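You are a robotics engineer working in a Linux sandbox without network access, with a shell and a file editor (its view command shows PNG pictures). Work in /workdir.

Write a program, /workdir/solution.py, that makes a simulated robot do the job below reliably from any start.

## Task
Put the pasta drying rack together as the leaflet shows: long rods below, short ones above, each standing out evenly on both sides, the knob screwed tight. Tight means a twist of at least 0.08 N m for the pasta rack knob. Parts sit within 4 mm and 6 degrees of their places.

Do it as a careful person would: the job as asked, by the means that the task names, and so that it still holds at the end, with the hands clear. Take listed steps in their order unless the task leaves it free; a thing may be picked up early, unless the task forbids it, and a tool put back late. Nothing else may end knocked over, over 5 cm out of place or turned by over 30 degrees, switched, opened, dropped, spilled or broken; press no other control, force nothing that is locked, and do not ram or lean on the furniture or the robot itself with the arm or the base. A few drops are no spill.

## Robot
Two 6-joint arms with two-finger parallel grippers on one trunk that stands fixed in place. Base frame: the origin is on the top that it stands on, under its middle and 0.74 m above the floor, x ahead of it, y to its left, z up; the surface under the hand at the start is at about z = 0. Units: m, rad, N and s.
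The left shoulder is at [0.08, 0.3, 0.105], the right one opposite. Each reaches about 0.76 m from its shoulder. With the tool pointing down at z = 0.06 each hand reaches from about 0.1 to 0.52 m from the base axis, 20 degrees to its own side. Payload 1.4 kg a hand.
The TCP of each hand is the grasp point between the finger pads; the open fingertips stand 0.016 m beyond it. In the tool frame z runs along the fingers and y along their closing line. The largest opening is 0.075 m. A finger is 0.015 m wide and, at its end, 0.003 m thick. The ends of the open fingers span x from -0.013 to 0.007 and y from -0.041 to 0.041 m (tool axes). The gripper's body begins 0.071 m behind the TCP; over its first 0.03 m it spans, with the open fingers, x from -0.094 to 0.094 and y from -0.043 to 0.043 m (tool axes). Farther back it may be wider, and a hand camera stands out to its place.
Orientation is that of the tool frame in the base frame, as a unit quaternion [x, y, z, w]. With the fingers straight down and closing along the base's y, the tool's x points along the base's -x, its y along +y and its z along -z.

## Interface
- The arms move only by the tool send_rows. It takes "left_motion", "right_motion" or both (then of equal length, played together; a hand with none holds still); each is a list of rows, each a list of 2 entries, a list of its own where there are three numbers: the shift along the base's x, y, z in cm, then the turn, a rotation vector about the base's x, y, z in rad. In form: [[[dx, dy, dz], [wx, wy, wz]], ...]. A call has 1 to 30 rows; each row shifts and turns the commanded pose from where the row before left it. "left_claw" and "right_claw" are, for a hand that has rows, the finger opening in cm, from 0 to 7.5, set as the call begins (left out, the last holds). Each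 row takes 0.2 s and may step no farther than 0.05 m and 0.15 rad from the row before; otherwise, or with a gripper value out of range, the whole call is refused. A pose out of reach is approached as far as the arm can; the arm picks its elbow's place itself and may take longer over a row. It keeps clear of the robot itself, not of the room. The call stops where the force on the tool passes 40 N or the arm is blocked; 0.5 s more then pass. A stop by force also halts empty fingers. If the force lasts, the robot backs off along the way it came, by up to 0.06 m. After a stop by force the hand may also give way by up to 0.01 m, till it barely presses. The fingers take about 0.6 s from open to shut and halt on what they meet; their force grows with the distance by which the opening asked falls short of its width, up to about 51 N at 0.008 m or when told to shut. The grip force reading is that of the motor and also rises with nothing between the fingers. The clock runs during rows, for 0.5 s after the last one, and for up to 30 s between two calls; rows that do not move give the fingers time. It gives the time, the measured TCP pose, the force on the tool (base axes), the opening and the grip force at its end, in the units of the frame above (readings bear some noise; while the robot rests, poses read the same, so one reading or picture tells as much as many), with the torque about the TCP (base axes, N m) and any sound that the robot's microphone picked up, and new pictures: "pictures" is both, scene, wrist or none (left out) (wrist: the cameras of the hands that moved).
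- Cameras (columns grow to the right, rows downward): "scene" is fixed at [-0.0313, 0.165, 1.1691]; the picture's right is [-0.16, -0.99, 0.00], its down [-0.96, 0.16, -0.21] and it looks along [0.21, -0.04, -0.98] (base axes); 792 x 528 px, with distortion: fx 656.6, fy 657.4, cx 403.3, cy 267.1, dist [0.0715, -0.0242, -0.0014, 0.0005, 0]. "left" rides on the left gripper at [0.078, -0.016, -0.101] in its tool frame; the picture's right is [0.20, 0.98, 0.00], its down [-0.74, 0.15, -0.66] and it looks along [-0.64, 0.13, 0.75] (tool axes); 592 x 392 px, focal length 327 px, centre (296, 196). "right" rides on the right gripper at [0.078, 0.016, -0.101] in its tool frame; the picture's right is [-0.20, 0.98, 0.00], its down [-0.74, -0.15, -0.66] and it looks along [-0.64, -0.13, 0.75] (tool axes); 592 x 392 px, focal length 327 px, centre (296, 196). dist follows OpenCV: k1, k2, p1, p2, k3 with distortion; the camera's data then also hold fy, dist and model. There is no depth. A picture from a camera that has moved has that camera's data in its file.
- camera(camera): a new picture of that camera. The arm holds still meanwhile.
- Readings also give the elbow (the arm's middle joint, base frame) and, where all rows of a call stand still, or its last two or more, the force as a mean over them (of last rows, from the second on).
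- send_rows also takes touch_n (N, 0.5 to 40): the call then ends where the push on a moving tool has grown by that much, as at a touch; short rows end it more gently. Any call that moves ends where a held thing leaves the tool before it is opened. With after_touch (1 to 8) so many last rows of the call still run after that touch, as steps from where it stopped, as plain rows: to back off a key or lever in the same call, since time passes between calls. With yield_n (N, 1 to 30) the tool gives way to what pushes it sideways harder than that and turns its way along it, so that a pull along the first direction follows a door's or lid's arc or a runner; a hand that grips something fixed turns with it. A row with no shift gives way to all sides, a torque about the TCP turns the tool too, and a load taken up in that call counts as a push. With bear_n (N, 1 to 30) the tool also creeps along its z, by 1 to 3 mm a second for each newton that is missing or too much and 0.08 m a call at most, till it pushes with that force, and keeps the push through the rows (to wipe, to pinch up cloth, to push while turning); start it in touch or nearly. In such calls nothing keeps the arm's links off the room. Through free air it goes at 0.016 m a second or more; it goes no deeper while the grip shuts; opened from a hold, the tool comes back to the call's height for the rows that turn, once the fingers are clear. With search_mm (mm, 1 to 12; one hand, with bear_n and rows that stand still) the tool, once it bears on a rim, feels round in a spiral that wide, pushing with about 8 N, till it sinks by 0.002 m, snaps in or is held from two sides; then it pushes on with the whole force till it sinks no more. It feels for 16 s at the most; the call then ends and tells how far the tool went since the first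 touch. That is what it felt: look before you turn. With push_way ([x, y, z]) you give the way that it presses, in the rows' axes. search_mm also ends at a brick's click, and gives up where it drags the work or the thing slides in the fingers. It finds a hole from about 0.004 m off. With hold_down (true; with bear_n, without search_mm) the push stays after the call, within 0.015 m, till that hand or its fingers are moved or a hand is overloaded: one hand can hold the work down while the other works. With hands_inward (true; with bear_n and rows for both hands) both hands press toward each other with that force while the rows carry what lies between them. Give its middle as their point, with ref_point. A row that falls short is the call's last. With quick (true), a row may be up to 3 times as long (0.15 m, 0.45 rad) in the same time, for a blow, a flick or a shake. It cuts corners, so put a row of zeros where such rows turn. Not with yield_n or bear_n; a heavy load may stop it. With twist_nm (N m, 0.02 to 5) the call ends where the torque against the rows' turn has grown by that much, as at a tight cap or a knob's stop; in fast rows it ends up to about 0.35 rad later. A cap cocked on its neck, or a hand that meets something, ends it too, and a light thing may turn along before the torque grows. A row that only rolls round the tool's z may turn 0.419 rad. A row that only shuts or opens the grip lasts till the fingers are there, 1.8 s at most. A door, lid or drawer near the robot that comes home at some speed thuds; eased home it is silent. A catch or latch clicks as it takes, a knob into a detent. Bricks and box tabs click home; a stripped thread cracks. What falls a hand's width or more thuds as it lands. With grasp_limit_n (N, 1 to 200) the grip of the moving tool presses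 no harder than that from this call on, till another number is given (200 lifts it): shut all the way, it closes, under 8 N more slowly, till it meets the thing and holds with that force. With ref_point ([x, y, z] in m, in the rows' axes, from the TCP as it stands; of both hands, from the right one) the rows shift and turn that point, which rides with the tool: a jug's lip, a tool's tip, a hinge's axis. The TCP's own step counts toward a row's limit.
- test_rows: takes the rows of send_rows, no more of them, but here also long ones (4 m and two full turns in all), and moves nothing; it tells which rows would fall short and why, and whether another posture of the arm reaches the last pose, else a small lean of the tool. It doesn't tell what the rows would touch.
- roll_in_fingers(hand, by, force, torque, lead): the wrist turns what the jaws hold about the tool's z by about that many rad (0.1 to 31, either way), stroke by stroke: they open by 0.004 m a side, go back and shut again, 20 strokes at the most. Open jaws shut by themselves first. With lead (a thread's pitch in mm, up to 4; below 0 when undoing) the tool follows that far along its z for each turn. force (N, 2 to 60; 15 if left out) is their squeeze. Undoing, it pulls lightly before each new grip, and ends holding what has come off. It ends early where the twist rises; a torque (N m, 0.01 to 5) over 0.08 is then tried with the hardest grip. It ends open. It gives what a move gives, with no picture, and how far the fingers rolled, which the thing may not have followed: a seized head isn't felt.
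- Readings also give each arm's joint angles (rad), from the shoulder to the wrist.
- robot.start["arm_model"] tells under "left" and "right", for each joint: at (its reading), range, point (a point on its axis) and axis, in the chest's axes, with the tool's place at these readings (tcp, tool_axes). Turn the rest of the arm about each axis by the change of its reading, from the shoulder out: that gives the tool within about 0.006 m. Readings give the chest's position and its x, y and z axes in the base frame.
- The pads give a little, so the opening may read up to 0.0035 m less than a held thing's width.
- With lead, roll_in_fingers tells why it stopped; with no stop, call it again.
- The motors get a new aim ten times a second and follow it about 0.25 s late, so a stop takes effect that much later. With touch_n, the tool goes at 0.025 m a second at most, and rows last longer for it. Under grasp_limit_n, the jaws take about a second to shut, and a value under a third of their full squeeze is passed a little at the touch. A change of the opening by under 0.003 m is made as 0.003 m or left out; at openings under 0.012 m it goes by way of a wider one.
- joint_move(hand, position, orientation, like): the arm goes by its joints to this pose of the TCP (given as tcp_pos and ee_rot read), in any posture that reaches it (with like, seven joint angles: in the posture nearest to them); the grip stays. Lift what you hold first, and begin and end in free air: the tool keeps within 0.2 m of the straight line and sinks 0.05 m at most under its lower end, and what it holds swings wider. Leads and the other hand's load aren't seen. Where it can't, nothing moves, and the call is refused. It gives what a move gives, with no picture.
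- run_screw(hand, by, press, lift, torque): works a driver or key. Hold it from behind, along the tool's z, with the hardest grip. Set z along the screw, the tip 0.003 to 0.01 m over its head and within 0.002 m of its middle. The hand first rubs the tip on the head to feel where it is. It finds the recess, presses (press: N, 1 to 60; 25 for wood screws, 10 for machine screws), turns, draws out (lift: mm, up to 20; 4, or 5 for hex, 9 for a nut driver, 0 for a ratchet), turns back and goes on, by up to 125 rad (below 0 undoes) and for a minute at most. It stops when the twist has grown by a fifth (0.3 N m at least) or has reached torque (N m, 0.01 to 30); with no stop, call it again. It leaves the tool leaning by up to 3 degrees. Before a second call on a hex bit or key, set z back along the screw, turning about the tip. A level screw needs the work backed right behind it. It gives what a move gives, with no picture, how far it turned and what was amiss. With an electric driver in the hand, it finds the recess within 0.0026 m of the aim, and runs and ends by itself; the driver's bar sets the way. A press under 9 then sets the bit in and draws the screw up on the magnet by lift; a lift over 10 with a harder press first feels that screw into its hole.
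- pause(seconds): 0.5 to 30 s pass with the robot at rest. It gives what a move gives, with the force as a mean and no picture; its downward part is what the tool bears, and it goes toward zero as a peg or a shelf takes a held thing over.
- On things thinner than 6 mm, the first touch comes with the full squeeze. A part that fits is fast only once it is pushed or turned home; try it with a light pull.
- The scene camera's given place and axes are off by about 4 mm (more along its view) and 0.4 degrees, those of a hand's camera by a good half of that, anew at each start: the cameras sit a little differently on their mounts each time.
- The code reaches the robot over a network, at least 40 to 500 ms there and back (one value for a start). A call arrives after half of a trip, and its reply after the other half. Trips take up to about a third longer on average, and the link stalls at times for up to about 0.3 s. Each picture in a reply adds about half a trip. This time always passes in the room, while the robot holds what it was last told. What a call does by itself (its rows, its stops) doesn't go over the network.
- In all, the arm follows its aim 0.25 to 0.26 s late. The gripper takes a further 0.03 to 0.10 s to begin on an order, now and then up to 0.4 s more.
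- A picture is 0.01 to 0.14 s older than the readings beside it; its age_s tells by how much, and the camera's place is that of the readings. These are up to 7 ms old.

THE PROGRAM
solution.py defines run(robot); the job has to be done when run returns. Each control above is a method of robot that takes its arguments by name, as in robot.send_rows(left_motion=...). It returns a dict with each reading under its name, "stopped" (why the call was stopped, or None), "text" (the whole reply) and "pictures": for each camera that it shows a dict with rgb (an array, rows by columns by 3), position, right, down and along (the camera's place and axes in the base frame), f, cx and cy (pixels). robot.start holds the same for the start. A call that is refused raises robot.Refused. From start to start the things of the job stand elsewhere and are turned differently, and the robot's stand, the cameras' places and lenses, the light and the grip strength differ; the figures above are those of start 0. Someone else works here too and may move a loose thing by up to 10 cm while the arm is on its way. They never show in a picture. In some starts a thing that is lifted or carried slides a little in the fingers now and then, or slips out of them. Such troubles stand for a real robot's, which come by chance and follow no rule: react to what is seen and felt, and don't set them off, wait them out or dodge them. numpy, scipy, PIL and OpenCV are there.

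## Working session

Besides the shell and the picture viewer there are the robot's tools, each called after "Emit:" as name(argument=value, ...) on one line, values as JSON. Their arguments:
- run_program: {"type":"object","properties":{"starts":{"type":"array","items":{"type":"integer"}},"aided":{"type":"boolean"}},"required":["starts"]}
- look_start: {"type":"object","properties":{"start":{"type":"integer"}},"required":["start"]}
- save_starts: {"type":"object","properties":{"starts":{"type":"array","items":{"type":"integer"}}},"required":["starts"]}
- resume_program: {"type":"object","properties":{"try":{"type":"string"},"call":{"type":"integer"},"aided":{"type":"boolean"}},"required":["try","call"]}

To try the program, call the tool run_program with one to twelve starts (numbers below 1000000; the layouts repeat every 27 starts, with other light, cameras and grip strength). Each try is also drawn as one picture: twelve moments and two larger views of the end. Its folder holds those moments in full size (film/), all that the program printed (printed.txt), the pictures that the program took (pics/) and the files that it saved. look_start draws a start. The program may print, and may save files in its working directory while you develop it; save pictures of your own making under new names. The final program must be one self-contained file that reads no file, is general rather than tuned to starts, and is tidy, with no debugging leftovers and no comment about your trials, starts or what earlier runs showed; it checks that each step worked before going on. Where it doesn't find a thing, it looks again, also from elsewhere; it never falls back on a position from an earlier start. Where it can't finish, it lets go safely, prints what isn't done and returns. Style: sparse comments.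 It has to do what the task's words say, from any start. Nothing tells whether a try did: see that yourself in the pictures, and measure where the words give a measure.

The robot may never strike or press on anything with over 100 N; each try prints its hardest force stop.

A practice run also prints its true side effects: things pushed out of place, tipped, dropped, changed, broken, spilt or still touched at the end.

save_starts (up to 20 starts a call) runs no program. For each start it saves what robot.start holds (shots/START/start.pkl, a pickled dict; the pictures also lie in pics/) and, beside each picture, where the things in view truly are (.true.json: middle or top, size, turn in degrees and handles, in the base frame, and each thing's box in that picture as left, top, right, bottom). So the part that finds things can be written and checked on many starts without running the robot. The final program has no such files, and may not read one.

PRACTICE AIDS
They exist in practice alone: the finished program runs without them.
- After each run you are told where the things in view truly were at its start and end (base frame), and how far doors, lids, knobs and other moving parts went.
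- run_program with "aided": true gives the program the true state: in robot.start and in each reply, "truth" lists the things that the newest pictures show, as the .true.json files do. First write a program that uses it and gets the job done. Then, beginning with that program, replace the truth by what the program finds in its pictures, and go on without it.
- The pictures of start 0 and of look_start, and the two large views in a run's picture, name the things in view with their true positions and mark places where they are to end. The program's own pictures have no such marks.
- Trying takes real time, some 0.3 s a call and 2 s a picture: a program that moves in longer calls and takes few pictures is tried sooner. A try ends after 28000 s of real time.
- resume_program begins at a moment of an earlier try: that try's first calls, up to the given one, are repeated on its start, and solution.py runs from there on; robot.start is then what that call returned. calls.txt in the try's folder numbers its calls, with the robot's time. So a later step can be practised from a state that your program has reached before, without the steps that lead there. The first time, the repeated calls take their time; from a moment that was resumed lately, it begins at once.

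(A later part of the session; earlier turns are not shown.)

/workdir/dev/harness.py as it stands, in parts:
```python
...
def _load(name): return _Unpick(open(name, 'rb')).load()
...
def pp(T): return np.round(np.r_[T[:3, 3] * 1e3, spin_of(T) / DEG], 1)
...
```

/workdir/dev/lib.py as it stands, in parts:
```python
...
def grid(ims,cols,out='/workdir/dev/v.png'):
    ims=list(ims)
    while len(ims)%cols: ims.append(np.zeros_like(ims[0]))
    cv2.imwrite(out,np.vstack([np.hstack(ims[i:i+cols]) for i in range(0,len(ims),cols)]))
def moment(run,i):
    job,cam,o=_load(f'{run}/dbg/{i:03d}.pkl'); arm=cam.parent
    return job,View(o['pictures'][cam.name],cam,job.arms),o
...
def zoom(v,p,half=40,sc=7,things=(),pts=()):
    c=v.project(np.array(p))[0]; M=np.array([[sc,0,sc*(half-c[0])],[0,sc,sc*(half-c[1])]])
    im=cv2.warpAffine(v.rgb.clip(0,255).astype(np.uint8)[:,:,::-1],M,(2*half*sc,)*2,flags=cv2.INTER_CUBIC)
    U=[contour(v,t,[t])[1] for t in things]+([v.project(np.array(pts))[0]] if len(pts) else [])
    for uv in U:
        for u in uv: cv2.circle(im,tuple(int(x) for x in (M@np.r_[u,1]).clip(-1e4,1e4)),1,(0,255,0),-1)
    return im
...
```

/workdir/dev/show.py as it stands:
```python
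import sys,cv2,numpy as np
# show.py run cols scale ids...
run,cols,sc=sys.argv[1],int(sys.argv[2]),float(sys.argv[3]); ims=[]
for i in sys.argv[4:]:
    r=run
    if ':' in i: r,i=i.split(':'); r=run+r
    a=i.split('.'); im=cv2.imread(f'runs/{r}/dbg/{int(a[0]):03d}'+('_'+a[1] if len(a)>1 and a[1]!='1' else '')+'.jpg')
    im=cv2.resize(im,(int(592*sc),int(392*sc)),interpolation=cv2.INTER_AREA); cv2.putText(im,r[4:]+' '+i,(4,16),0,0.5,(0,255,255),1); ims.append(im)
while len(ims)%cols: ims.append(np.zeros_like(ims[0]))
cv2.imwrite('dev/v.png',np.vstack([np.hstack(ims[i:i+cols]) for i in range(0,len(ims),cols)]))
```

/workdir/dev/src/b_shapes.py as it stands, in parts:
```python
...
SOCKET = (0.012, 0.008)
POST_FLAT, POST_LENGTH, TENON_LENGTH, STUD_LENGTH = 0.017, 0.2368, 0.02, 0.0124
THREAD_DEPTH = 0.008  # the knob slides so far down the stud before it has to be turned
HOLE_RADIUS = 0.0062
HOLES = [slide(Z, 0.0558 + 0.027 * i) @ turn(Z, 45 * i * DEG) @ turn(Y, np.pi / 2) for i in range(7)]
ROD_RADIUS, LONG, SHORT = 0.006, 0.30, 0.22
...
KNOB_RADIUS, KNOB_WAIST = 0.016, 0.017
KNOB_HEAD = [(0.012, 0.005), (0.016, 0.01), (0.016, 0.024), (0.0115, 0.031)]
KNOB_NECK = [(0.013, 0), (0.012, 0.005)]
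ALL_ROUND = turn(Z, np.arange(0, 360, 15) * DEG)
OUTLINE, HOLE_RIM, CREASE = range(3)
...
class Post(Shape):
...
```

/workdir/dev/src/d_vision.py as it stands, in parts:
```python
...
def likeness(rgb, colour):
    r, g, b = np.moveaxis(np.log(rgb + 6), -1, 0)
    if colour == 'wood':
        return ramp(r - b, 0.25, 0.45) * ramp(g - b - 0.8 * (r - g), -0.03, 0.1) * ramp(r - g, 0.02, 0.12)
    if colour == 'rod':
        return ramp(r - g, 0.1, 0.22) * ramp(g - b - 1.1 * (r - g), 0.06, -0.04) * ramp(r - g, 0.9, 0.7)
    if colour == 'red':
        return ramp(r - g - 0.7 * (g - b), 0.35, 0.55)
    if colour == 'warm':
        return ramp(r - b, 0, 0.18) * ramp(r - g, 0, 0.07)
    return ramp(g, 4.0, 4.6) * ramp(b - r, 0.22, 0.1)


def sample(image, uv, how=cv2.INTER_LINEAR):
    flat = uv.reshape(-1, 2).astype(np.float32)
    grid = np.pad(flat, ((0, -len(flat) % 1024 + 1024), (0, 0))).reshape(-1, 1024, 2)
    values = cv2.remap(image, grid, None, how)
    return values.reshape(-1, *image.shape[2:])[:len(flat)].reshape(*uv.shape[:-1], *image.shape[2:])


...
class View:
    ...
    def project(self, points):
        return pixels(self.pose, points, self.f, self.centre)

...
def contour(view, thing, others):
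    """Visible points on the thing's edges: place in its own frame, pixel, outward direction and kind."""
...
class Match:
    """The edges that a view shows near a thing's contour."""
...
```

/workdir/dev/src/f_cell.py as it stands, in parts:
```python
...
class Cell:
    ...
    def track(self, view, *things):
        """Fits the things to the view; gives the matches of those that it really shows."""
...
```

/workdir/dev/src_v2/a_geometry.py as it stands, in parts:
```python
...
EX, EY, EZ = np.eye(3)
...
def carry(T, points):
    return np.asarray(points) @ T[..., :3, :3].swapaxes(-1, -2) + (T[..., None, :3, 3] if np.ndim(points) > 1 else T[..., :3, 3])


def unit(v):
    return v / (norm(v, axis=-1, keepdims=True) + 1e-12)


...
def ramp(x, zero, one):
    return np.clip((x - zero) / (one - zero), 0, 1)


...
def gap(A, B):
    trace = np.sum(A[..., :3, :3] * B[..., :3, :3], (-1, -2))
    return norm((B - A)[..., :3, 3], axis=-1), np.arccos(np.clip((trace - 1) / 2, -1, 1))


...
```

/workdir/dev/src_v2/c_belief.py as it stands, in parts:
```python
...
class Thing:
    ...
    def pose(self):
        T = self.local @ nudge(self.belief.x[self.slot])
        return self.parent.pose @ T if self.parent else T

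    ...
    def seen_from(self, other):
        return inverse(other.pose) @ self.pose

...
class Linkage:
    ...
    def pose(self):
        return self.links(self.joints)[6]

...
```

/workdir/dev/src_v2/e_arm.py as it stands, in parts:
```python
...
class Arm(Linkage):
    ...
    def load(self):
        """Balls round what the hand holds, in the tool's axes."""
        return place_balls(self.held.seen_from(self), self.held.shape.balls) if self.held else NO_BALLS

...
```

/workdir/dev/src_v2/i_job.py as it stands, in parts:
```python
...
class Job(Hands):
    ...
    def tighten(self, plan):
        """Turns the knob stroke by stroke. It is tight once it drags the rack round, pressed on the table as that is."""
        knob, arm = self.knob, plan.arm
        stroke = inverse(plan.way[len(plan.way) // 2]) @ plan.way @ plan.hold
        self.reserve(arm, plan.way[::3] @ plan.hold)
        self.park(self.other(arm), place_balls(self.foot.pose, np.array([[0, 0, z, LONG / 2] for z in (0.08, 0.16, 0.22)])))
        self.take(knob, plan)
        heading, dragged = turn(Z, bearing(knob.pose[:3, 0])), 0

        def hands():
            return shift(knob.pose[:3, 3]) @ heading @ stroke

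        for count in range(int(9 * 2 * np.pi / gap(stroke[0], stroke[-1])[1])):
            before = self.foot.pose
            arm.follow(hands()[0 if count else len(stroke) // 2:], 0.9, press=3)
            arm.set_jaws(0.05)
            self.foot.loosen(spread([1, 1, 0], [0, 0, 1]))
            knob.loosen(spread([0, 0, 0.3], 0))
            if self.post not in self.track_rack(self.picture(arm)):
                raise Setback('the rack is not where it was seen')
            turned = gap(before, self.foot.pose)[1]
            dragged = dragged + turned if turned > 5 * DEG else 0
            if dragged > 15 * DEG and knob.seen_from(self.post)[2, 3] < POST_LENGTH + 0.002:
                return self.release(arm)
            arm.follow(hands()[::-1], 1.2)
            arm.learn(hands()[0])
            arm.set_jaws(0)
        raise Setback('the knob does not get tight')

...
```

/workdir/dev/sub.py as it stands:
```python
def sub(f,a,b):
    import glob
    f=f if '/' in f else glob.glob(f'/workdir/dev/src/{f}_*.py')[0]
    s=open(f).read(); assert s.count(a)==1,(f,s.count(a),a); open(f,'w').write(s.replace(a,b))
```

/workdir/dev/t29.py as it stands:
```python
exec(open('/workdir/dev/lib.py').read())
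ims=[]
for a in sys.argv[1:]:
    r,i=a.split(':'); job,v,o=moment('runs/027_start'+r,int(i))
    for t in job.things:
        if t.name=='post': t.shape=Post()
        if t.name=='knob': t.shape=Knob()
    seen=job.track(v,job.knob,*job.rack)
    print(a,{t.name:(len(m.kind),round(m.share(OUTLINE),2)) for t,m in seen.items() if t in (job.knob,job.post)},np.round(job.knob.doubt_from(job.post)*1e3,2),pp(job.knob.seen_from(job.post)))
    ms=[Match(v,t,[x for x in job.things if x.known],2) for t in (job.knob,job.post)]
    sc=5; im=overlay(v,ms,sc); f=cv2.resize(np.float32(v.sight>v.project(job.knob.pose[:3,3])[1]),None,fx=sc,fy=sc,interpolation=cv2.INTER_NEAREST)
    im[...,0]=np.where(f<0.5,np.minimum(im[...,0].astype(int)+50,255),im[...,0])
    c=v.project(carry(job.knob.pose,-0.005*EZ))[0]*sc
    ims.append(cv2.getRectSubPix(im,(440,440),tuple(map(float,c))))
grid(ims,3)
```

View /workdir/dev/v.png

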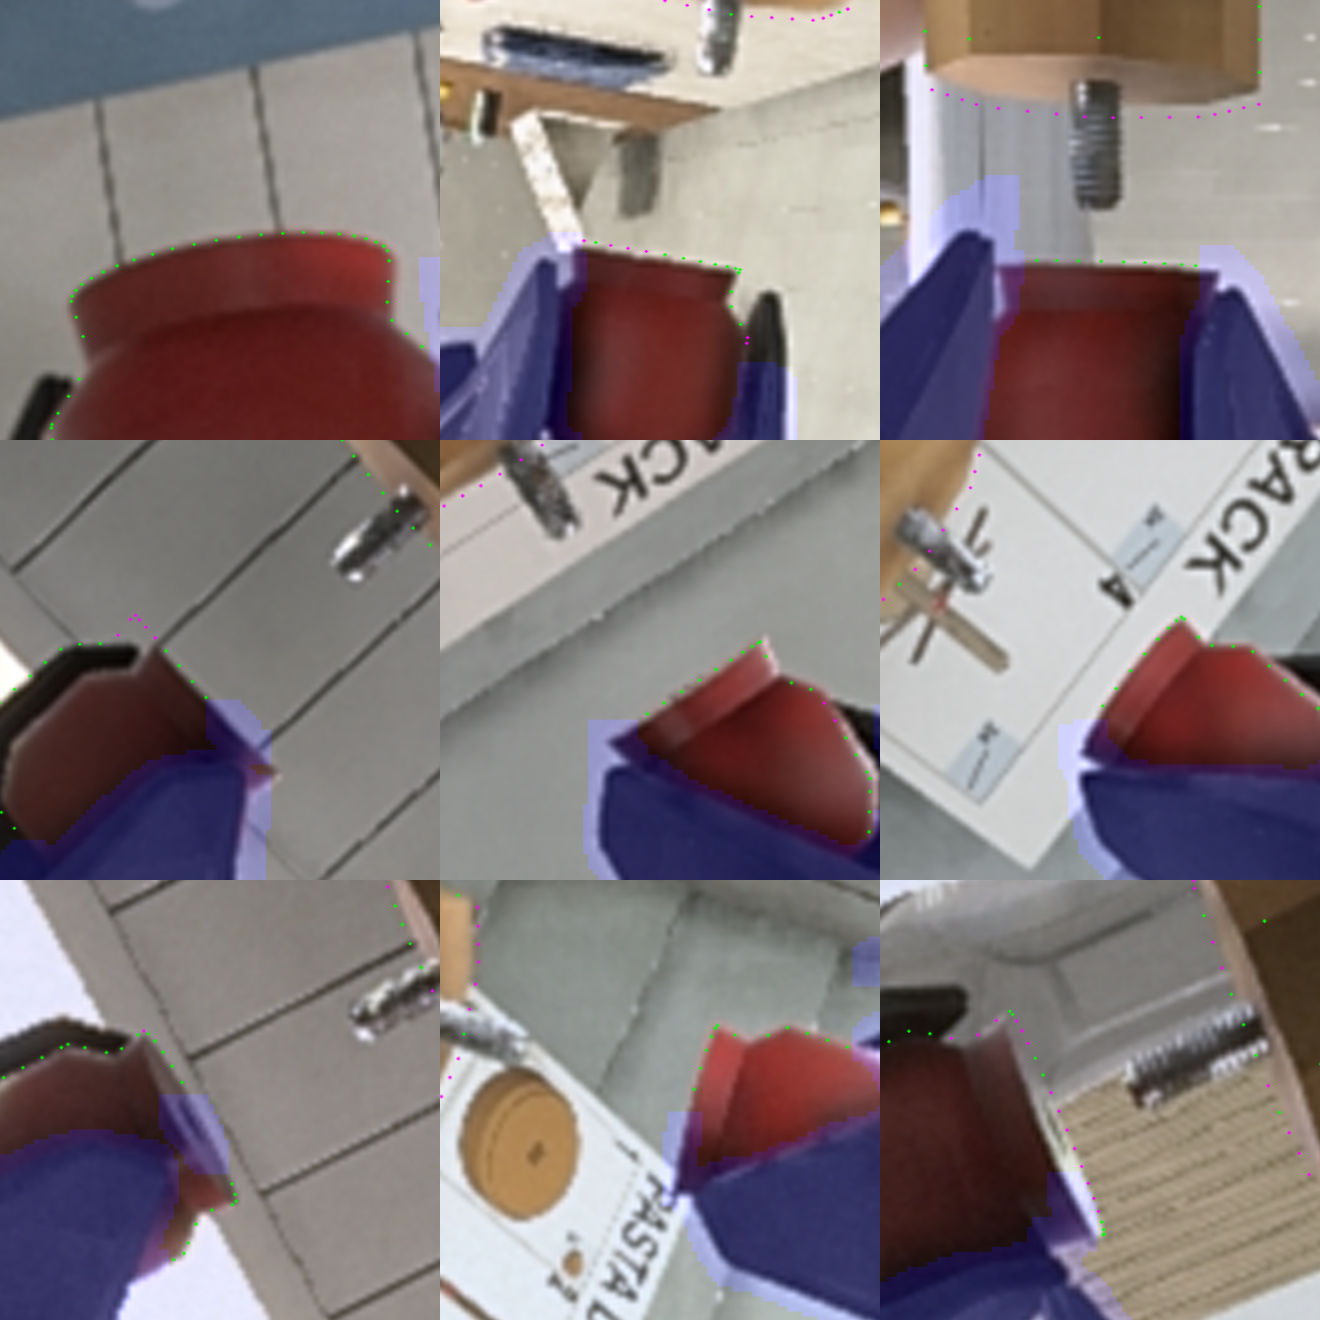

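```bash
cd /workdir && cat > dev/t30.py <<'EOF'
exec(open('/workdir/dev/lib.py').read())
rng=np.random.default_rng(0); out=[]
for r in (0,1,3,7,8,12,14,18,22,23,26):
    n=len(glob.glob(f'runs/027_start{r}/dbg/*.pkl'))
    for i in rng.choice(np.arange(25,n),22,replace=False):
        job,v,o=moment(f'runs/027_start{r}',int(i))
        if job.post not in job.rack or not v.camera.parent: continue
        known=[x for x in job.things if x.known]
        p=contour(v,job.post,known)[0]
        if (p[:,2]>0.2367).sum()<5: continue
        if job.post not in job.track(v,*job.rack): continue
        m=Match(v,job.post,known,5); top=(m.points[:,2]>0.2367)&m.found&(m.kind==OUTLINE)
        w=carry(job.post.pose,m.points[top])
        if top.sum()<4: continue
        slope=np.sum((v.project(w+0.001*EZ)[0]-v.project(w)[0])*m.normal[top],1); ok=slope>0.6
        if ok.sum()>3: out.append((r,i,len(job.rack),np.median(m.offset[top][ok]/slope[ok]),job.post.seen_from(job.foot)[2,3]*1e3,job.post.pose[2,3]*1e3,unit(v.pose[:3,3]-w[0])[2],slope.max()))
out=np.array(out); print(np.round(out[np.argsort(out[:,6])],2)); print(np.median(out,0))
EOF
python dev/t30.py; grep -h "post\|knob" -A8 shots/0/pics/000_scene.true.json | tr -d ' \n' | cut -c1-900
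```

```text
[[  1.   138.     8.    -1.57  29.89  29.89  -0.55   1.11]
 [  3.    87.     4.    -0.07  29.64  29.86  -0.54   1.05]
 [ 26.   137.     6.    -0.7   29.74  29.52  -0.51   1.02]
 [ 23.   149.     8.    -0.98  30.    29.97  -0.5    0.95]
 [ 23.   147.     8.    -0.63  29.98  29.82  -0.49   0.94]
 [  1.   200.     9.    -1.57  29.77  29.67  -0.41   1.03]
 [  0.    71.     5.    -1.14  30.19  30.25  -0.38   1.43]
 [  3.    89.     5.    -0.34  29.62  29.94  -0.37   1.23]
 [ 12.    77.     5.    -1.    29.77  29.8   -0.36   1.05]
 [ 23.   232.    10.    -0.73  29.67  29.03  -0.32   2.02]
 [ 12.   196.    10.     0.12  29.23  28.67  -0.32   0.97]
 [ 22.    61.     4.    -2.    29.59  29.56  -0.3    1.52]
 [  1.    97.     5.    -0.55  30.05  29.93  -0.29   0.98]
 [ 18.    38.     3.    -0.67  29.88  29.96  -0.26   1.7 ]
 [ 22.   142.     9.    -0.98  29.35  29.08  -0.24   1.59]
 [  7.   190.     9.    -1.53  30.23  29.96  -0.2    2.4 ]
 [ 14.    65.     4.    -1.69  29.58  29.72  -0.18   1.87]
 [ 12.   123.     7.    -0.87  29.62  29.29  -0.1    1.04]
 [ 14.    88.     5.    -1.47  29.64  29.71  -0.08   2.13]
 [  1.   135.     7.    -1.59  29.91  30.05  -0.07   1.67]
 [ 18.    42.     3.    -0.01  29.79  29.78  -0.05   1.34]
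 [ 22.    60.     4.     0.49  29.57  29.48  -0.05   1.39]
 [ 23.   133.     7.    -1.21  30.03  29.86  -0.03   1.04]
 [  0.   104.     8.    -1.95  30.03  29.92  -0.02   2.09]
 [  7.   109.     6.    -1.35  30.21  30.15  -0.01   2.12]
 [ 23.   218.    10.    -0.39  29.78  29.17   0.05   2.67]
 [ 22.   161.     9.    -2.66  29.31  29.09   0.06   0.82]
 [ 12.   188.    10.    -0.09  29.31  28.71   0.07   2.43]
 [ 26.   185.     9.    -2.52  29.62  29.43   0.07   1.32]
 [  3.   231.    10.    -2.55  29.41  29.46   0.07   1.54]
 [  0.   161.    10.    -1.61  29.97  29.79   0.08   2.5 ]
 [ 22.   134.     8.    -0.86  29.35  29.08   0.08   1.44]
 [ 22.   171.     9.    -3.19  29.3   29.07   0.08   1.02]
 [  3.   195.    10.    -1.88  29.53  29.64   0.09   2.5 ]
 [ 23.   225.    10.    -0.8   29.72  29.12   0.09   1.75]
 [  8.   180.     9.    -0.78  29.57  29.41   0.1    1.4 ]
 [ 14.   166.     9.    -1.48  29.49  29.4    0.11   1.47]
 [  0.   151.    10.    -1.51  29.96  29.77   0.11   2.47]
 [  3.   191.    10.    -1.57  29.53  29.62   0.11   2.5 ]
 [  0.   179.    10.    -1.87  29.98  29.81   0.11   1.39]
 [  0.   149.    10.    -1.63  29.95  29.77   0.11   2.48]
 [  3.   187.    10.    -1.51  29.54  29.62   0.12   2.51]
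 [ 12.   169.    10.     0.03  29.33  28.73   0.13   2.59]
 [ 12.   170.    10.     0.03  29.33  28.73   0.13   2.51]
 [  3.   183.    10.    -1.41  29.55  29.6    0.14   2.5 ]
 [  1.   149.     9.    -0.99  29.86  29.83   0.14   1.06]
 [ 26.   196.     9.    -0.74  29.54  29.41   0.15   1.33]
 [ 23.   127.     7.    -1.38  30.05  29.88   0.16   2.19]
 [  8.   163.     9.    -1.09  29.62  29.48   0.16   1.2 ]
 [ 26.   198.     9.    -0.64  29.54  29.4    0.17   1.43]
 [ 18.   148.     9.    -1.05  29.57  29.31   0.18   1.46]
 [ 22.   170.     9.    -0.7   29.29  29.05   0.18   1.48]
 [  8.   178.     9.    -0.79  29.59  29.43   0.19   1.39]
 [  0.   142.    10.    -1.3   29.95  29.77   0.2    2.1 ]
 [ 23.   176.     9.    -0.76  29.93  29.63   0.2    2.55]
 [ 23.    66.     3.    -1.87  30.03  30.1    0.21   1.8 ]
 [ 22.   158.     9.    -0.5   29.32  29.1    0.21   1.64]
 [  8.   165.     9.    -0.66  29.61  29.44   0.22   1.39]
 [ 23.   192.    10.    -1.09  29.85  29.45   0.23   1.63]
 [ 12.   158.     9.    -0.55  29.41  29.     0.25   1.21]
 [ 18.   134.     9.    -0.89  29.65  29.52   0.25   1.4 ]
 [ 18.    88.     6.    -0.32  29.71  29.54   0.25   2.03]
 [  7.   129.     7.    -1.19  30.28  30.14   0.27   1.38]
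 [  1.   144.     8.    -0.98  29.88  29.86   0.35   1.25]
 [ 18.    33.     2.    -1.51  29.92  30.01   0.37   1.43]
 [  8.   166.     9.    -0.6   29.59  29.4    0.38   2.11]
 [  3.   168.     9.    -1.76  29.6   29.58   0.45   2.02]
 [  7.   182.     9.    -0.03  30.25  29.95   0.46   2.07]
 [ 22.   131.     8.    -0.91  29.37  29.12   0.46   1.43]
 [ 14.   165.     9.    -0.7   29.51  29.41   0.47   2.02]
 [  3.   119.     7.    -1.72  29.7   29.95   0.47   1.75]
 [ 18.   112.     8.    -0.79  29.7   29.59   0.47   1.52]
 [  7.   153.     9.    -0.78  30.26  30.05   0.47   2.04]
 [  1.   179.     9.    -0.49  29.82  29.74   0.48   2.1 ]
 [ 22.   155.     9.    -1.07  29.34  29.12   0.48   2.04]
 [  1.   197.     9.    -0.64  29.8   29.69   0.49   2.08]
 [ 12.   156.     9.    -0.94  29.4   29.02   0.5    1.95]
 [  1.   131.     7.    -1.01  29.94  29.97   0.57   1.31]
 [ 23.    64.     3.    -2.04  30.01  30.08   0.59   1.47]
 [  3.    99.     5.    -1.45  29.68  29.93   0.66   1.49]
 [ 23.   134.     7.    -0.34  30.01  29.85   0.66   0.75]
 [ 12.   147.     8.    -0.7   29.45  29.21   0.69   1.12]
 [ 14.   139.     8.    -1.13  29.58  29.47   0.7    1.31]
 [  8.   132.     7.    -1.31  29.74  29.68   0.75   1.01]
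 [  8.   131.     7.    -1.29  29.74  29.69   0.75   1.01]
 [ 26.   160.     8.    -0.85  29.67  29.48   0.76   1.11]
 [ 26.   153.     8.    -0.3   29.67  29.47   0.78   1.76]
 [  1.   106.     6.    -1.55  30.12  29.94   0.79   1.01]
 [  8.   137.     8.    -0.94  29.7   29.64   0.79   1.74]
 [ 12.   136.     8.    -0.8   29.49  29.35   0.82   1.62]
 [ 14.   102.     6.    -1.29  29.64  29.62   0.86   0.7 ]
 [ 22.   115.     8.    -0.88  29.44  29.15   0.86   0.69]
 [ 12.   122.     7.    -0.14  29.64  29.3    0.91   0.76]
 [  7.   146.     9.    -0.24  30.28  30.1    0.93   0.81]
 [  0.   121.     8.    -1.43  30.01  30.39   0.94   0.7 ]]
[ 12.     147.       9.      -0.979   29.6708  29.6168   0.1607   1.4708]
{"time_s":0.0,"things":[{"name":"pastarackfoot","centre":[0.266,-0.081,0.015],"size":[0.17,0.17,0.03],"yaw":178.0,"tilt":0,"foot_top_z":[0.0,0.03],"box":[458,174,554,268]},{"name":"pastarackpost","centre":[0.439,-0.238,0.017],"size":[0.034,0.034,0.27],"yaw":-136.0,"tilt":90,"foot_top_z":[0.0,0.034],"box":[497,105,644,132]},{"name":"longdryingrod","centre":[0.166,0.211,0.018],"size":[0.3,0.012,0.012],"yaw":-97.0,"tilt":0,"foot_top_z":[0.012,0.024],"box":[307,294,440,305]},{"name":"longdryingrod","centre":[0.211,0.205,0.018],"size":[0.3,0.012,0.012],"yaw":-97.0,"tilt":0,"foot_top_z":[0.012,0.024],"box":[301,269,438,279]},{"name":"longdryingrod","centre":[0.257,0.199,0.018],"size":[0.3,0.012,0.012],"yaw":-97.0,"tilt":0,"foot_top_z":[0.012,0.024],"box":[308,244,437,254]},{"name":"longdryingrod","centre":[0.302,0.193,0.018],"size":[0.3,0.012,0.012],"yaw":-97.0,"tilt":0,"foot_top_z":[0.012,0.0
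```

```bash
cd /workdir && cat > /tmp/e.py <<'EOF'
exec(open('/workdir/dev/sub.py').read())
sub('b','0.017, 0.2368, 0.02, 0.0124','0.017, 0.235, 0.021, 0.014')
sub('b','0.0558 + 0.027','0.0552 + 0.027')
sub('i','< POST_LENGTH + 0.002','< POST_LENGTH + 0.003')
EOF
python /tmp/e.py; grep -n "lift knob\|lift done\|present knob\|fit 1[23][0-9]\.[123] .*knob\|glance\|SETBACK" runs/027_start18/log.txt | sed -n '/lift knob/,$p' | cut -c1-170 | head -40; python dev/show.py 027_start 3 0.8 18:127 18:128 18:129 18:130 18:131 18:132
```

```text
646:[343 908s] lift knob right 0.23 hold [ -0.5   0.   17.9   0.  150.    0. ]
647:[345 929s]    fit 122.1 right surprise 2 knob n70 1.00/0.00 d0.8
648:[345 929s]    fit 122.2 right surprise 2 knob n70 1.00/0.00 d0.8
649:[347 932s]    fit 123.1 right surprise 1 knob n82 0.95/0.00 d0.3
650:[347 932s]    fit 123.2 right surprise 1 knob n82 0.95/0.00 d0.3
651:[352 942s]    fit 124.1 right surprise 5 knob n56 0.59/0.00 d1.5
652:[352 942s]    fit 124.2 right surprise 1 knob n31 0.97/0.00 d1.7
653:[352 942s] lift done [ -2.1   0.2  16.9   0.1 149.6   0.5] w 29.0
655:[354 948s]    fit 125.1 right surprise 4 knob n50 0.36/0.00 d0.2
656:[354 948s]    fit 125.2 right surprise 4 knob n50 0.38/0.00 d0.3
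657:[354 948s]    fit 125.3 right surprise 5 knob n63 0.30/0.00 d10.7
660:[359 962s]    fit 126.1 right surprise 1 knob n49 0.92/0.00 d4.3
661:[359 962s]    fit 126.2 right surprise 1 knob n49 0.92/0.00 d4.3
662:[359 962s]    fit 126.3 right surprise 2 knob n51 0.76/0.00 d8.8
700:[361 972s]    fit 127.1 left surprise 6 knob n61 0.97/0.00 d2.1
701:[361 972s]    fit 127.2 left surprise 6 knob n61 0.97/0.00 d2.1
702:[361 972s]    fit 127.3 left surprise 1 knob n60 0.97/0.00 d2.9
742:[361 972s] lift knob left 0.26 hold [ -0.7   0.   17.7   0.  137.    0. ]
743:[363 978s]    fit 128.1 left surprise 3 knob n73 0.97/0.00 d1.7
744:[363 978s]    fit 128.2 left surprise 3 knob n73 0.97/0.00 d1.7
745:[365 982s]    fit 129.1 left surprise 4 knob n82 0.88/0.00 d1.4
746:[365 982s]    fit 129.2 left surprise 4 knob n82 0.88/0.00 d1.4
747:[370 991s]    fit 130.1 left surprise 6 knob n35 0.77/0.00 d2.4
748:[370 991s]    fit 130.2 left surprise 1 knob n30 1.00/0.00 d1.8
749:[370 991s] lift done [ -3.2  -0.2  19.1   0.1 136.4   0.2] w 30.8
750:[370 991s] present knob
751:[372 997s]    fit 131.1 left surprise 14 knob n54 1.00/0.00 d1.7 | post n19 0.59/0.00 d0.7 | short rod n29 0.93/0.83 d0.7 | short rod n43 0.98/1.00 d0.7
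752:[372 997s]    fit 131.2 left surprise 14 knob n54 1.00/0.00 d1.7 | post n19 0.59/0.00 d0.7 | short rod n29 0.93/0.83 d0.7 | short rod n43 0.98/1.00 d0.7
753:[372 997s]    fit 131.3 left surprise 8 knob n54 1.00/0.00 d1.7 | post n19 0.59/0.00 d0.8 | short rod n30 0.90/0.83 d0.9 | short rod n43 0.95/1.00 d0.9
754:[372 997s] glance done True progress [-22.8   0.8] doubt [1.23 0.19 0.28]
757:[374 1005s] glance done False progress [-23.    0.8] doubt [1.23 0.32 0.3 ]
758:[376 1012s]    fit 133.1 right surprise 9 knob n22 0.09/0.00 d1.5 | post n53 0.79/0.00 d0.9 | long rod n39 1.00/0.08 d0.7 | short rod n53 0.89/0.86 d0.7 | short rod n
759:[376 1012s]    fit 133.2 right surprise 9 knob n22 0.09/0.00 d1.5 | post n53 0.79/0.00 d0.9 | long rod n39 1.00/0.08 d0.7 | short rod n53 0.89/0.86 d0.7 | short rod n
760:[376 1012s]    fit 133.3 right surprise 10 knob n16 0.44/0.00 d5.1 | post n53 0.79/0.00 d0.9 | long rod n39 1.00/0.08 d0.7 | short rod n53 0.89/0.86 d0.7 | short rod 
763:[376 1012s] glance done False progress [-23.5   0.9] doubt [1.23 0.33 0.31]
764:[378 1016s]    fit 134.1 right surprise 15 knob n11 0.36/0.00 d1.6 | post n49 0.84/0.00 d2.7 | long rod n20 0.95/0.00 d2.3 | short rod n33 0.76/0.00 d2.2 | short rod 
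765:[378 1016s]    fit 134.2 right surprise 15 knob n11 0.36/0.00 d1.6 | post n49 0.84/0.00 d2.7 | long rod n20 0.95/0.00 d2.3 | short rod n33 0.76/0.00 d2.2 | short rod 
766:[378 1016s]    fit 134.3 right surprise 11 knob n9 0.64/0.00 d3.0 | post n48 0.86/0.00 d2.8 | long rod n20 0.95/0.00 d2.3 | short rod n33 0.67/0.00 d2.2 | short rod n
767:[378 1016s] glance done True progress [-26.    1.6] doubt [3.21 4.01 0.82]
772:[381 1027s] glance done False progress [-6.6  1.1] doubt [3.23 4.02 0.97]
```

View /workdir/dev/v.png

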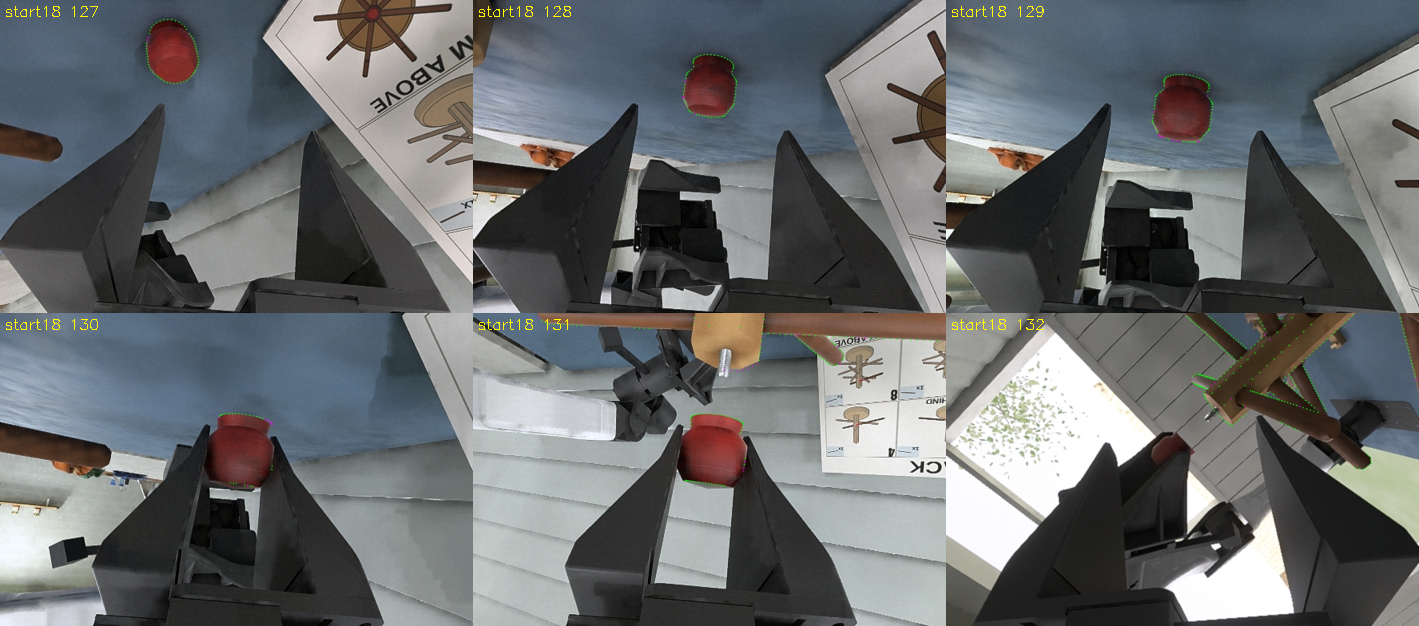

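```bash
cd /workdir && python - <<'EOF'
import json
for t in json.load(open('shots/0/pics/000_scene.true.json'))['things']:
    if 'rod' not in t['name'] or 'rest' in t['name']: print(t)
EOF
cat > dev/t31.py <<'EOF'
exec(open('/workdir/dev/lib.py').read())
import re
ims=[]
for r in (0,3,12,23):
    n=len(glob.glob(f'runs/027_start{r}/dbg/*.pkl')); k=0
    for i in range(n,100,-1):
        job,cam,o=_load(f'runs/027_start{r}/dbg/{i:03d}.pkl')
        if job.knob in job.rack and cam.parent and gap(cam.pose,job.knob.pose)[0]<0.15:
            job,v,o=moment(f'runs/027_start{r}',i); job.track(v,*job.rack)
            ims.append(zoom(v,carry(job.knob.pose,0.014*EZ),60,6,[job.knob,job.post])); print(r,i,pp(job.knob.seen_from(job.post))); break
grid(ims,2)
EOF
python dev/t31.py
```

```text
{'name': 'pasta rack foot', 'centre': [0.266, -0.081, 0.015], 'size': [0.17, 0.17, 0.03], 'yaw': 178.0, 'tilt': 0, 'foot_top_z': [0.0, 0.03], 'box': [458, 174, 554, 268]}
{'name': 'pasta rack post', 'centre': [0.439, -0.238, 0.017], 'size': [0.034, 0.034, 0.27], 'yaw': -136.0, 'tilt': 90, 'foot_top_z': [0.0, 0.034], 'box': [497, 105, 644, 132]}
{'name': 'pasta rack knob', 'centre': [0.439, -0.463, 0.016], 'size': [0.032, 0.032, 0.031], 'yaw': 177.0, 'tilt': 0, 'foot_top_z': [0.0, 0.031], 'box': [679, 91, 695, 111]}
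{'name': 'short rod rest', 'centre': [0.283, -0.314, 0.009], 'size': [0.148, 0.128, 0.018], 'yaw': -112.0, 'tilt': 0, 'foot_top_z': [0.0, 0.018], 'box': [581, 151, 676, 235]}
{'name': 'pasta rack leaflet', 'centre': [0.62, 0.282, 0.133], 'size': [0.42, 0.193, 0.265], 'yaw': -105.0, 'tilt': 0, 'foot_top_z': [0.0, 0.265], 'box': [135, -4, 398, 133]}
{'name': 'long rod rest', 'centre': [0.234, 0.202, 0.009], 'size': [0.196, 0.174, 0.018], 'yaw': -97.0, 'tilt': 0, 'foot_top_z': [0.0, 0.018], 'box': [301, 214, 411, 310]}
0 188 [  0.    0.3 235.4   0.9  -1.2 149.3]
3 210 [  -0.2    0.4  234.8    0.2    2.3 -166.1]
12 214 [  0.2  -0.2 236.2  -0.   -0.8  61.3]
23 219 [  0.   -0.4 236.2  -1.6  -0.7 -45. ]
```

View /workdir/dev/v.png

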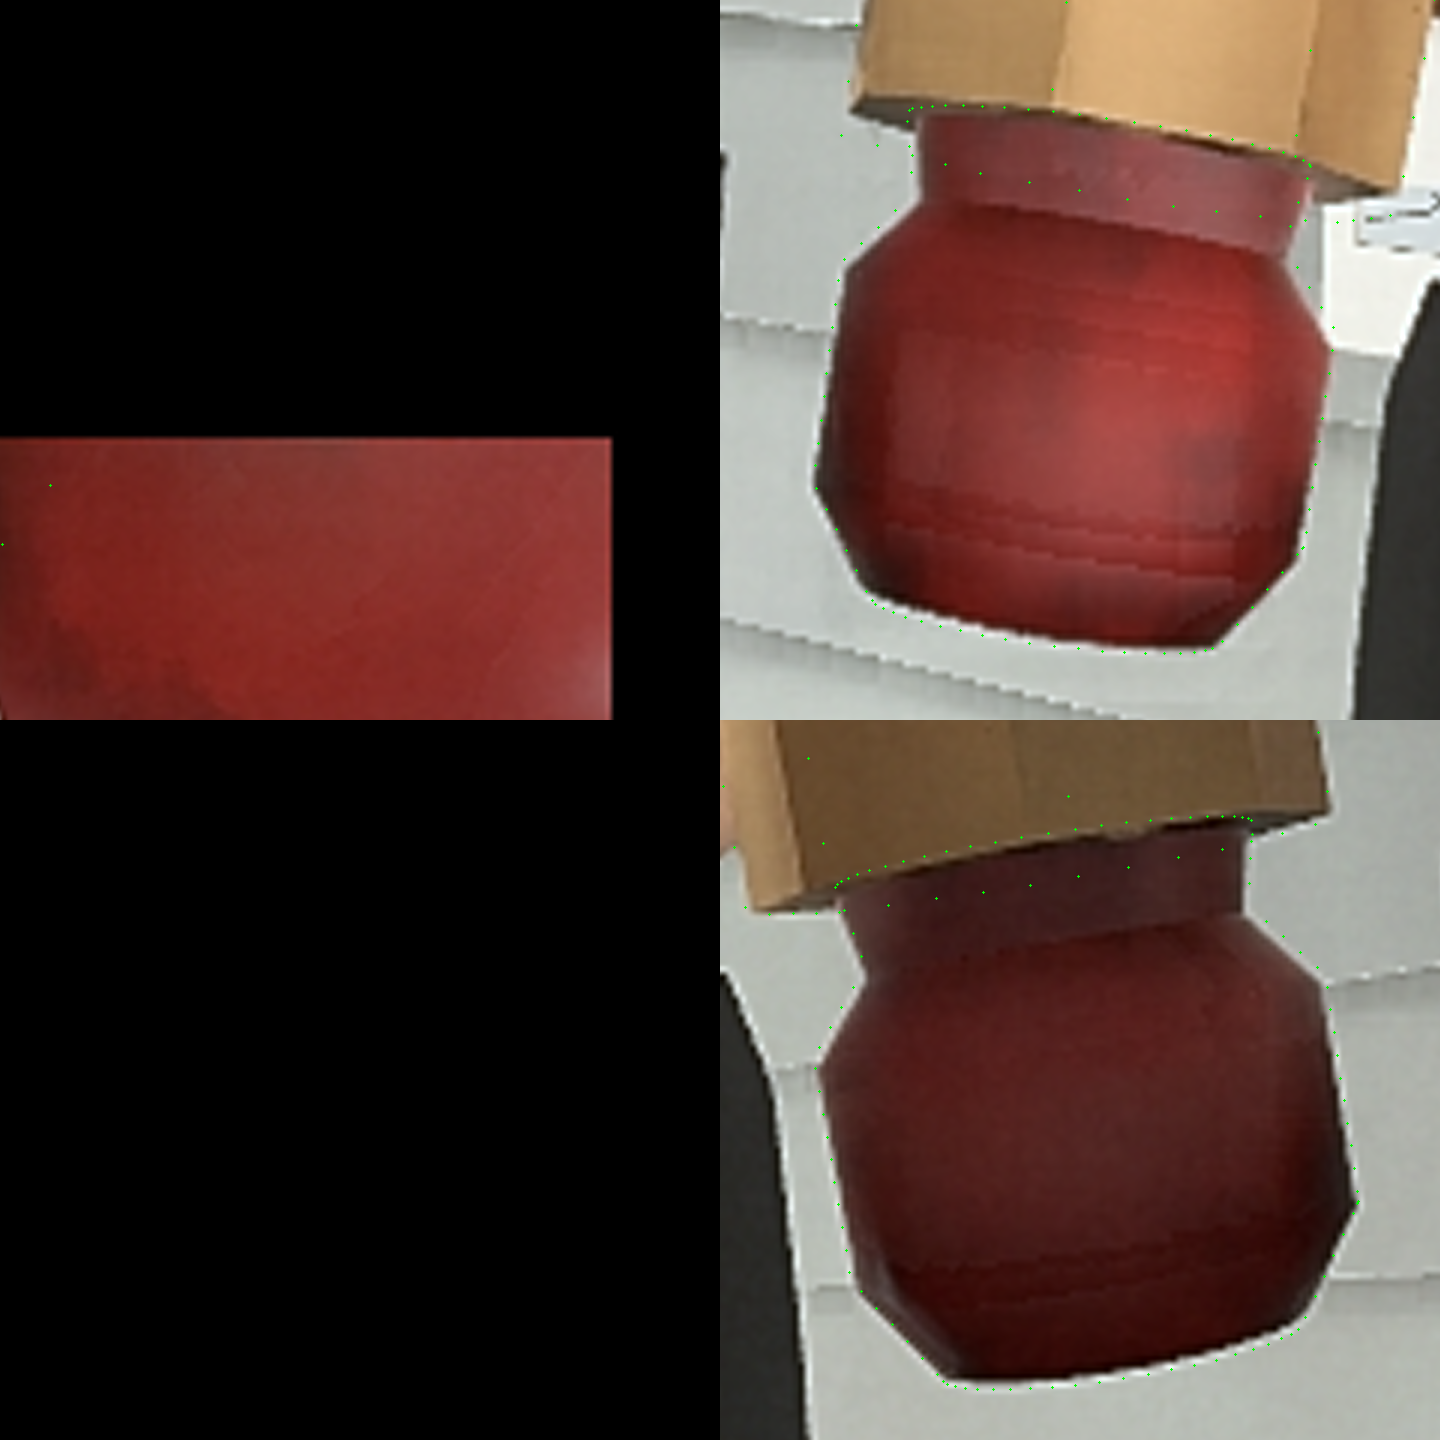

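```bash
cd /workdir && cat > dev/t32.py <<'EOF'
exec(open('/workdir/dev/lib.py').read())
rows=[]
for r in (0,3,12,23):
    n=len(glob.glob(f'runs/027_start{r}/dbg/*.pkl')); k=0
    for i in range(n,130,-3):
        job,cam,o=_load(f'runs/027_start{r}/dbg/{i:03d}.pkl')
        if job.knob in job.rack and cam.parent:
            job,v,o=moment(f'runs/027_start{r}',i); job.post.shape=Post(); ms=job.track(v,*job.rack)
            for t in ms:
                m=Match(v,t,job.rack,3); ok=m.found&(m.kind==OUTLINE)
                w=carry(t.pose,m.points[ok]); d=v.project(w)[1]
                if not ok.any(): continue
                ins=sample(v.rgb,m.edge[ok]-3*m.normal[ok]).mean(1); out=sample(v.rgb,m.edge[ok]+3*m.normal[ok]).mean(1)
                rows.append(np.c_[np.full(ok.sum(),r),np.full(ok.sum(),{'knob':0,'post':1,'foot':3}.get(t.name,2)),m.points[ok,2],m.offset[ok],d/v.f*1e3,out-ins])
R=np.vstack(rows); np.save('/tmp/R.npy',R)
for k,nm in enumerate(['knob','post','rod','foot']):
    for r in (0,3,12,23):
        s=''
        for lo,hi in ((0,0.45),(0.45,0.7),(0.7,2)):
            for c0,c1 in ((-200,0),(0,50),(50,255)):
                q=R[(R[:,0]==r)&(R[:,1]==k)&(R[:,4]>lo)&(R[:,4]<hi)&(R[:,5]>c0)&(R[:,5]<c1)]
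                s+=f' {np.median(q[:,3]):+.2f}' if len(q)>30 else '   -  '
            s+=' |'
        print(nm,r,s)
q=R[(R[:,1]==0)&(R[:,4]<0.6)]
for lo,hi in ((-1,0.01),(0.01,2.5),(2.5,5),(5,7.5),(7.5,10),(10,17),(17,24),(24,27.5),(27.5,30.99),(30.99,32)):
    p=q[(q[:,2]*1e3>lo)&(q[:,2]*1e3<=hi)]; print(lo,hi,len(p),np.round(np.median(p[:,3]*p[:,4]),2))
EOF
python dev/t32.py
```

```text
knob 0  -0.18   -   -0.44 | -0.23 -0.89 -0.64 |   -     -     -   |
knob 3  -1.01   -   -1.05 | -0.06   -   -0.71 |   -     -   -0.51 |
knob 12  -0.12 -0.29 -0.05 |   -     -   -0.25 |   -     -   -0.50 |
knob 23  -1.13   -   -0.95 |   -     -   -0.46 |   -     -     -   |
post 0  -0.02 -0.06 +0.06 | +0.08 -0.19 +0.31 | +0.23 +0.00 -0.01 |
post 3  -0.36 -0.65 -0.66 | +0.06 +0.15 -0.05 | +0.14 +0.07 +0.01 |
post 12  +0.07 -0.05   -   | +0.25 -0.14 +0.01 | +0.30 -0.02 -0.15 |
post 23    -   -0.63 -0.35 |   -     -   -0.13 | +0.16 -0.01 -0.13 |
rod 0  -0.05 -0.36 -0.55 | -0.14 -0.38 -0.33 | +0.12 -0.34 -0.23 |
rod 3  -0.36 -0.55 -0.37 | -0.03 -0.18 -0.23 | +0.04 -0.38 -0.32 |
rod 12  +0.24 -0.74 -0.00 | +0.19 -0.25 -0.30 | +0.20 -0.43 -0.37 |
rod 23  +0.22 -0.16 -0.14 | +0.06 -0.24 -0.16 | +0.19 -0.23 -0.34 |
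foot 0    -     -     -   |   -     -     -   | -0.20   -     -   |
foot 3    -     -     -   |   -     -     -   | -0.55 -0.88   -   |
foot 12    -     -     -   |   -     -     -   | -0.38 -0.85   -   |
foot 23    -     -     -   |   -     -     -   | -0.30 -0.29   -   |
-1 0.01 671 -0.2
0.01 2.5 100 -0.16
2.5 5 101 -0.15
5 7.5 140 -0.27
7.5 10 204 -0.33
10 17 367 -0.2
17 24 429 -0.19
24 27.5 212 -0.1
27.5 30.99 213 -0.21
30.99 32 834 -0.63
```

```bash
cd /workdir && cat > /tmp/e.py <<'EOF'
exec(open('/workdir/dev/sub.py').read())
sub('b','[(0.012, 0.005), (0.016, 0.01), (0.016, 0.024), (0.0115, 0.031)]','[(0.0118, 0.005), (0.0158, 0.01), (0.0159, 0.024), (0.0112, 0.0307)]')
sub('b','[(0.013, 0), (0.012, 0.005)]','[(0.0129, 0), (0.0118, 0.005)]')
sub('d','ramp(r - b, 0, 0.18) * ramp(r - g, 0, 0.07)','ramp(r - b, 0, 0.18) * ramp(r - g, 0, 0.07) * ramp(r, 3.4, 3.9)')
EOF
python /tmp/e.py; python dev/t29.py 7:153 7:154 7:155 18:132 18:133 18:134 1:163 1:164 1:165 8:163 8:164 8:165 8:166 14:165 14:166 14:167 22:155 22:156 22:157 22:158 26:184 26:185 26:186 26:187
```

```text
7:153 {'knob': (83, np.float64(0.84)), 'post': (30, np.float64(0.93))} [1.26 0.19 0.27] [ -0.3  -3.1 274.7  -1.5   1.2 134.4]
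7:154 {'knob': (22, np.float64(0.95)), 'post': (76, np.float64(0.96))} [3.81 0.89 0.46] [  2.   -6.3 277.    1.2  -0.8 135.4]
7:155 {'knob': (16, np.float64(0.94)), 'post': (46, np.float64(0.94))} [1.07 0.52 0.18] [  1.2  -1.2 255.7   0.3  -0.4 135.1]
18:132 {'knob': (26, np.float64(0.96)), 'post': (81, np.float64(0.82))} [2.35 2.58 0.23] [ -1.7   0.6 275.1   2.9   1.3 -18.3]
18:133 {'knob': (22, np.float64(1.0)), 'post': (54, np.float64(0.95))} [2.26 3.3  0.38] [ -0.4   1.1 276.3  -0.4  -4.4 -15.1]
18:134 {'knob': (17, np.float64(1.0)), 'post': (48, np.float64(0.95))} [3.17 3.9  0.47] [  0.6   2.2 274.2  -0.2   3.5 -14.4]
1:163 {'knob': (28, np.float64(1.0)), 'post': (88, np.float64(0.93))} [0.2  0.19 0.16] [ -1.1   0.6 275.8  -1.7  -0.2 -74.3]
1:164 {'knob': (12, np.float64(0.86)), 'post': (72, np.float64(0.96))} [0.28 0.22 0.18] [ -1.1   0.5 275.8  -2.1  -0.  -74.3]
1:165 {'knob': (39, np.float64(0.74)), 'post': (46, np.float64(0.89))} [0.46 0.27 0.17] [  0.3   0.5 258.1   0.1  -0.4 -74.2]
8:163 {'knob': (11, np.float64(0.71)), 'post': (105, np.float64(0.99))} [0.41 0.39 0.21] [  0.4   2.3 275.7  -0.4  -1.2 -91.9]
8:164 {'knob': (24, np.float64(0.96)), 'post': (40, np.float64(0.91))} [1.03 0.28 0.26] [  0.5   3.4 257.6   0.9   0.9 -91.6]
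8:165 {'knob': (24, np.float64(0.88)), 'post': (70, np.float64(0.88))} [0.59 0.32 0.18] [  0.7   1.7 258.4   1.3  -0.1 -88.6]
8:166 {'knob': (80, np.float64(0.94)), 'post': (43, np.float64(0.76))} [2.02 0.21 0.3 ] [ -0.3  -0.2 257.    1.    0.9 -91.6]
14:165 {'knob': (70, np.float64(0.97)), 'post': (32, np.float64(0.93))} [1.31 0.26 0.34] [   0.9   -0.3  270.    -0.1    0.1 -150. ]
14:166 {'knob': (22, np.float64(0.73)), 'post': (54, np.float64(0.98))} [0.39 0.28 0.16] [   0.8   -1.   270.6   -0.4   -1.9 -150.4]
14:167 {'knob': (15, np.float64(0.87)), 'post': (112, np.float64(0.99))} [0.55 0.34 0.19] [   1.5   -0.4  271.1   -0.6   -1.5 -150.7]
22:155 {'knob': (74, np.float64(0.84)), 'post': (24, np.float64(0.87))} [1.24 0.16 0.22] [  0.5   1.  272.5  -1.1   3.5  28.7]
22:156 {'knob': (18, np.float64(0.94)), 'post': (85, np.float64(0.85))} [2.56 3.52 0.33] [ -0.5   0.7 274.7   0.1  -0.1  29.9]
22:157 {'knob': (16, np.float64(0.62)), 'post': (87, np.float64(0.98))} [0.42 0.43 0.21] [ -2.6  -0.1 273.4  -0.1   2.6  29.8]
22:158 {'knob': (28, np.float64(1.0)), 'post': (41, np.float64(0.85))} [0.62 0.34 0.16] [ -1.1   0.5 274.    0.4   0.9  29.7]
26:184 {'knob': (28, np.float64(0.96)), 'post': (137, np.float64(0.91))} [3.27 1.24 0.19] [ -3.3   2.  257.8   1.7  -2.5  26.3]
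26:185 {'knob': (24, np.float64(0.92)), 'post': (95, np.float64(0.9))} [0.45 0.43 0.18] [ -5.4  -4.4 256.7   0.9  -0.7  31.7]
26:186 {'knob': (73, np.float64(0.84)), 'post': (38, np.float64(0.87))} [2.1  0.18 0.31] [ -4.2  -0.8 254.7  -0.1   2.   28.6]
26:187 {'knob': (78, np.float64(0.69)), 'post': (65, np.float64(1.0))} [1.6  0.24 0.26] [-181.2  -80.1   30.3    0.2    0.1   56.8]
```

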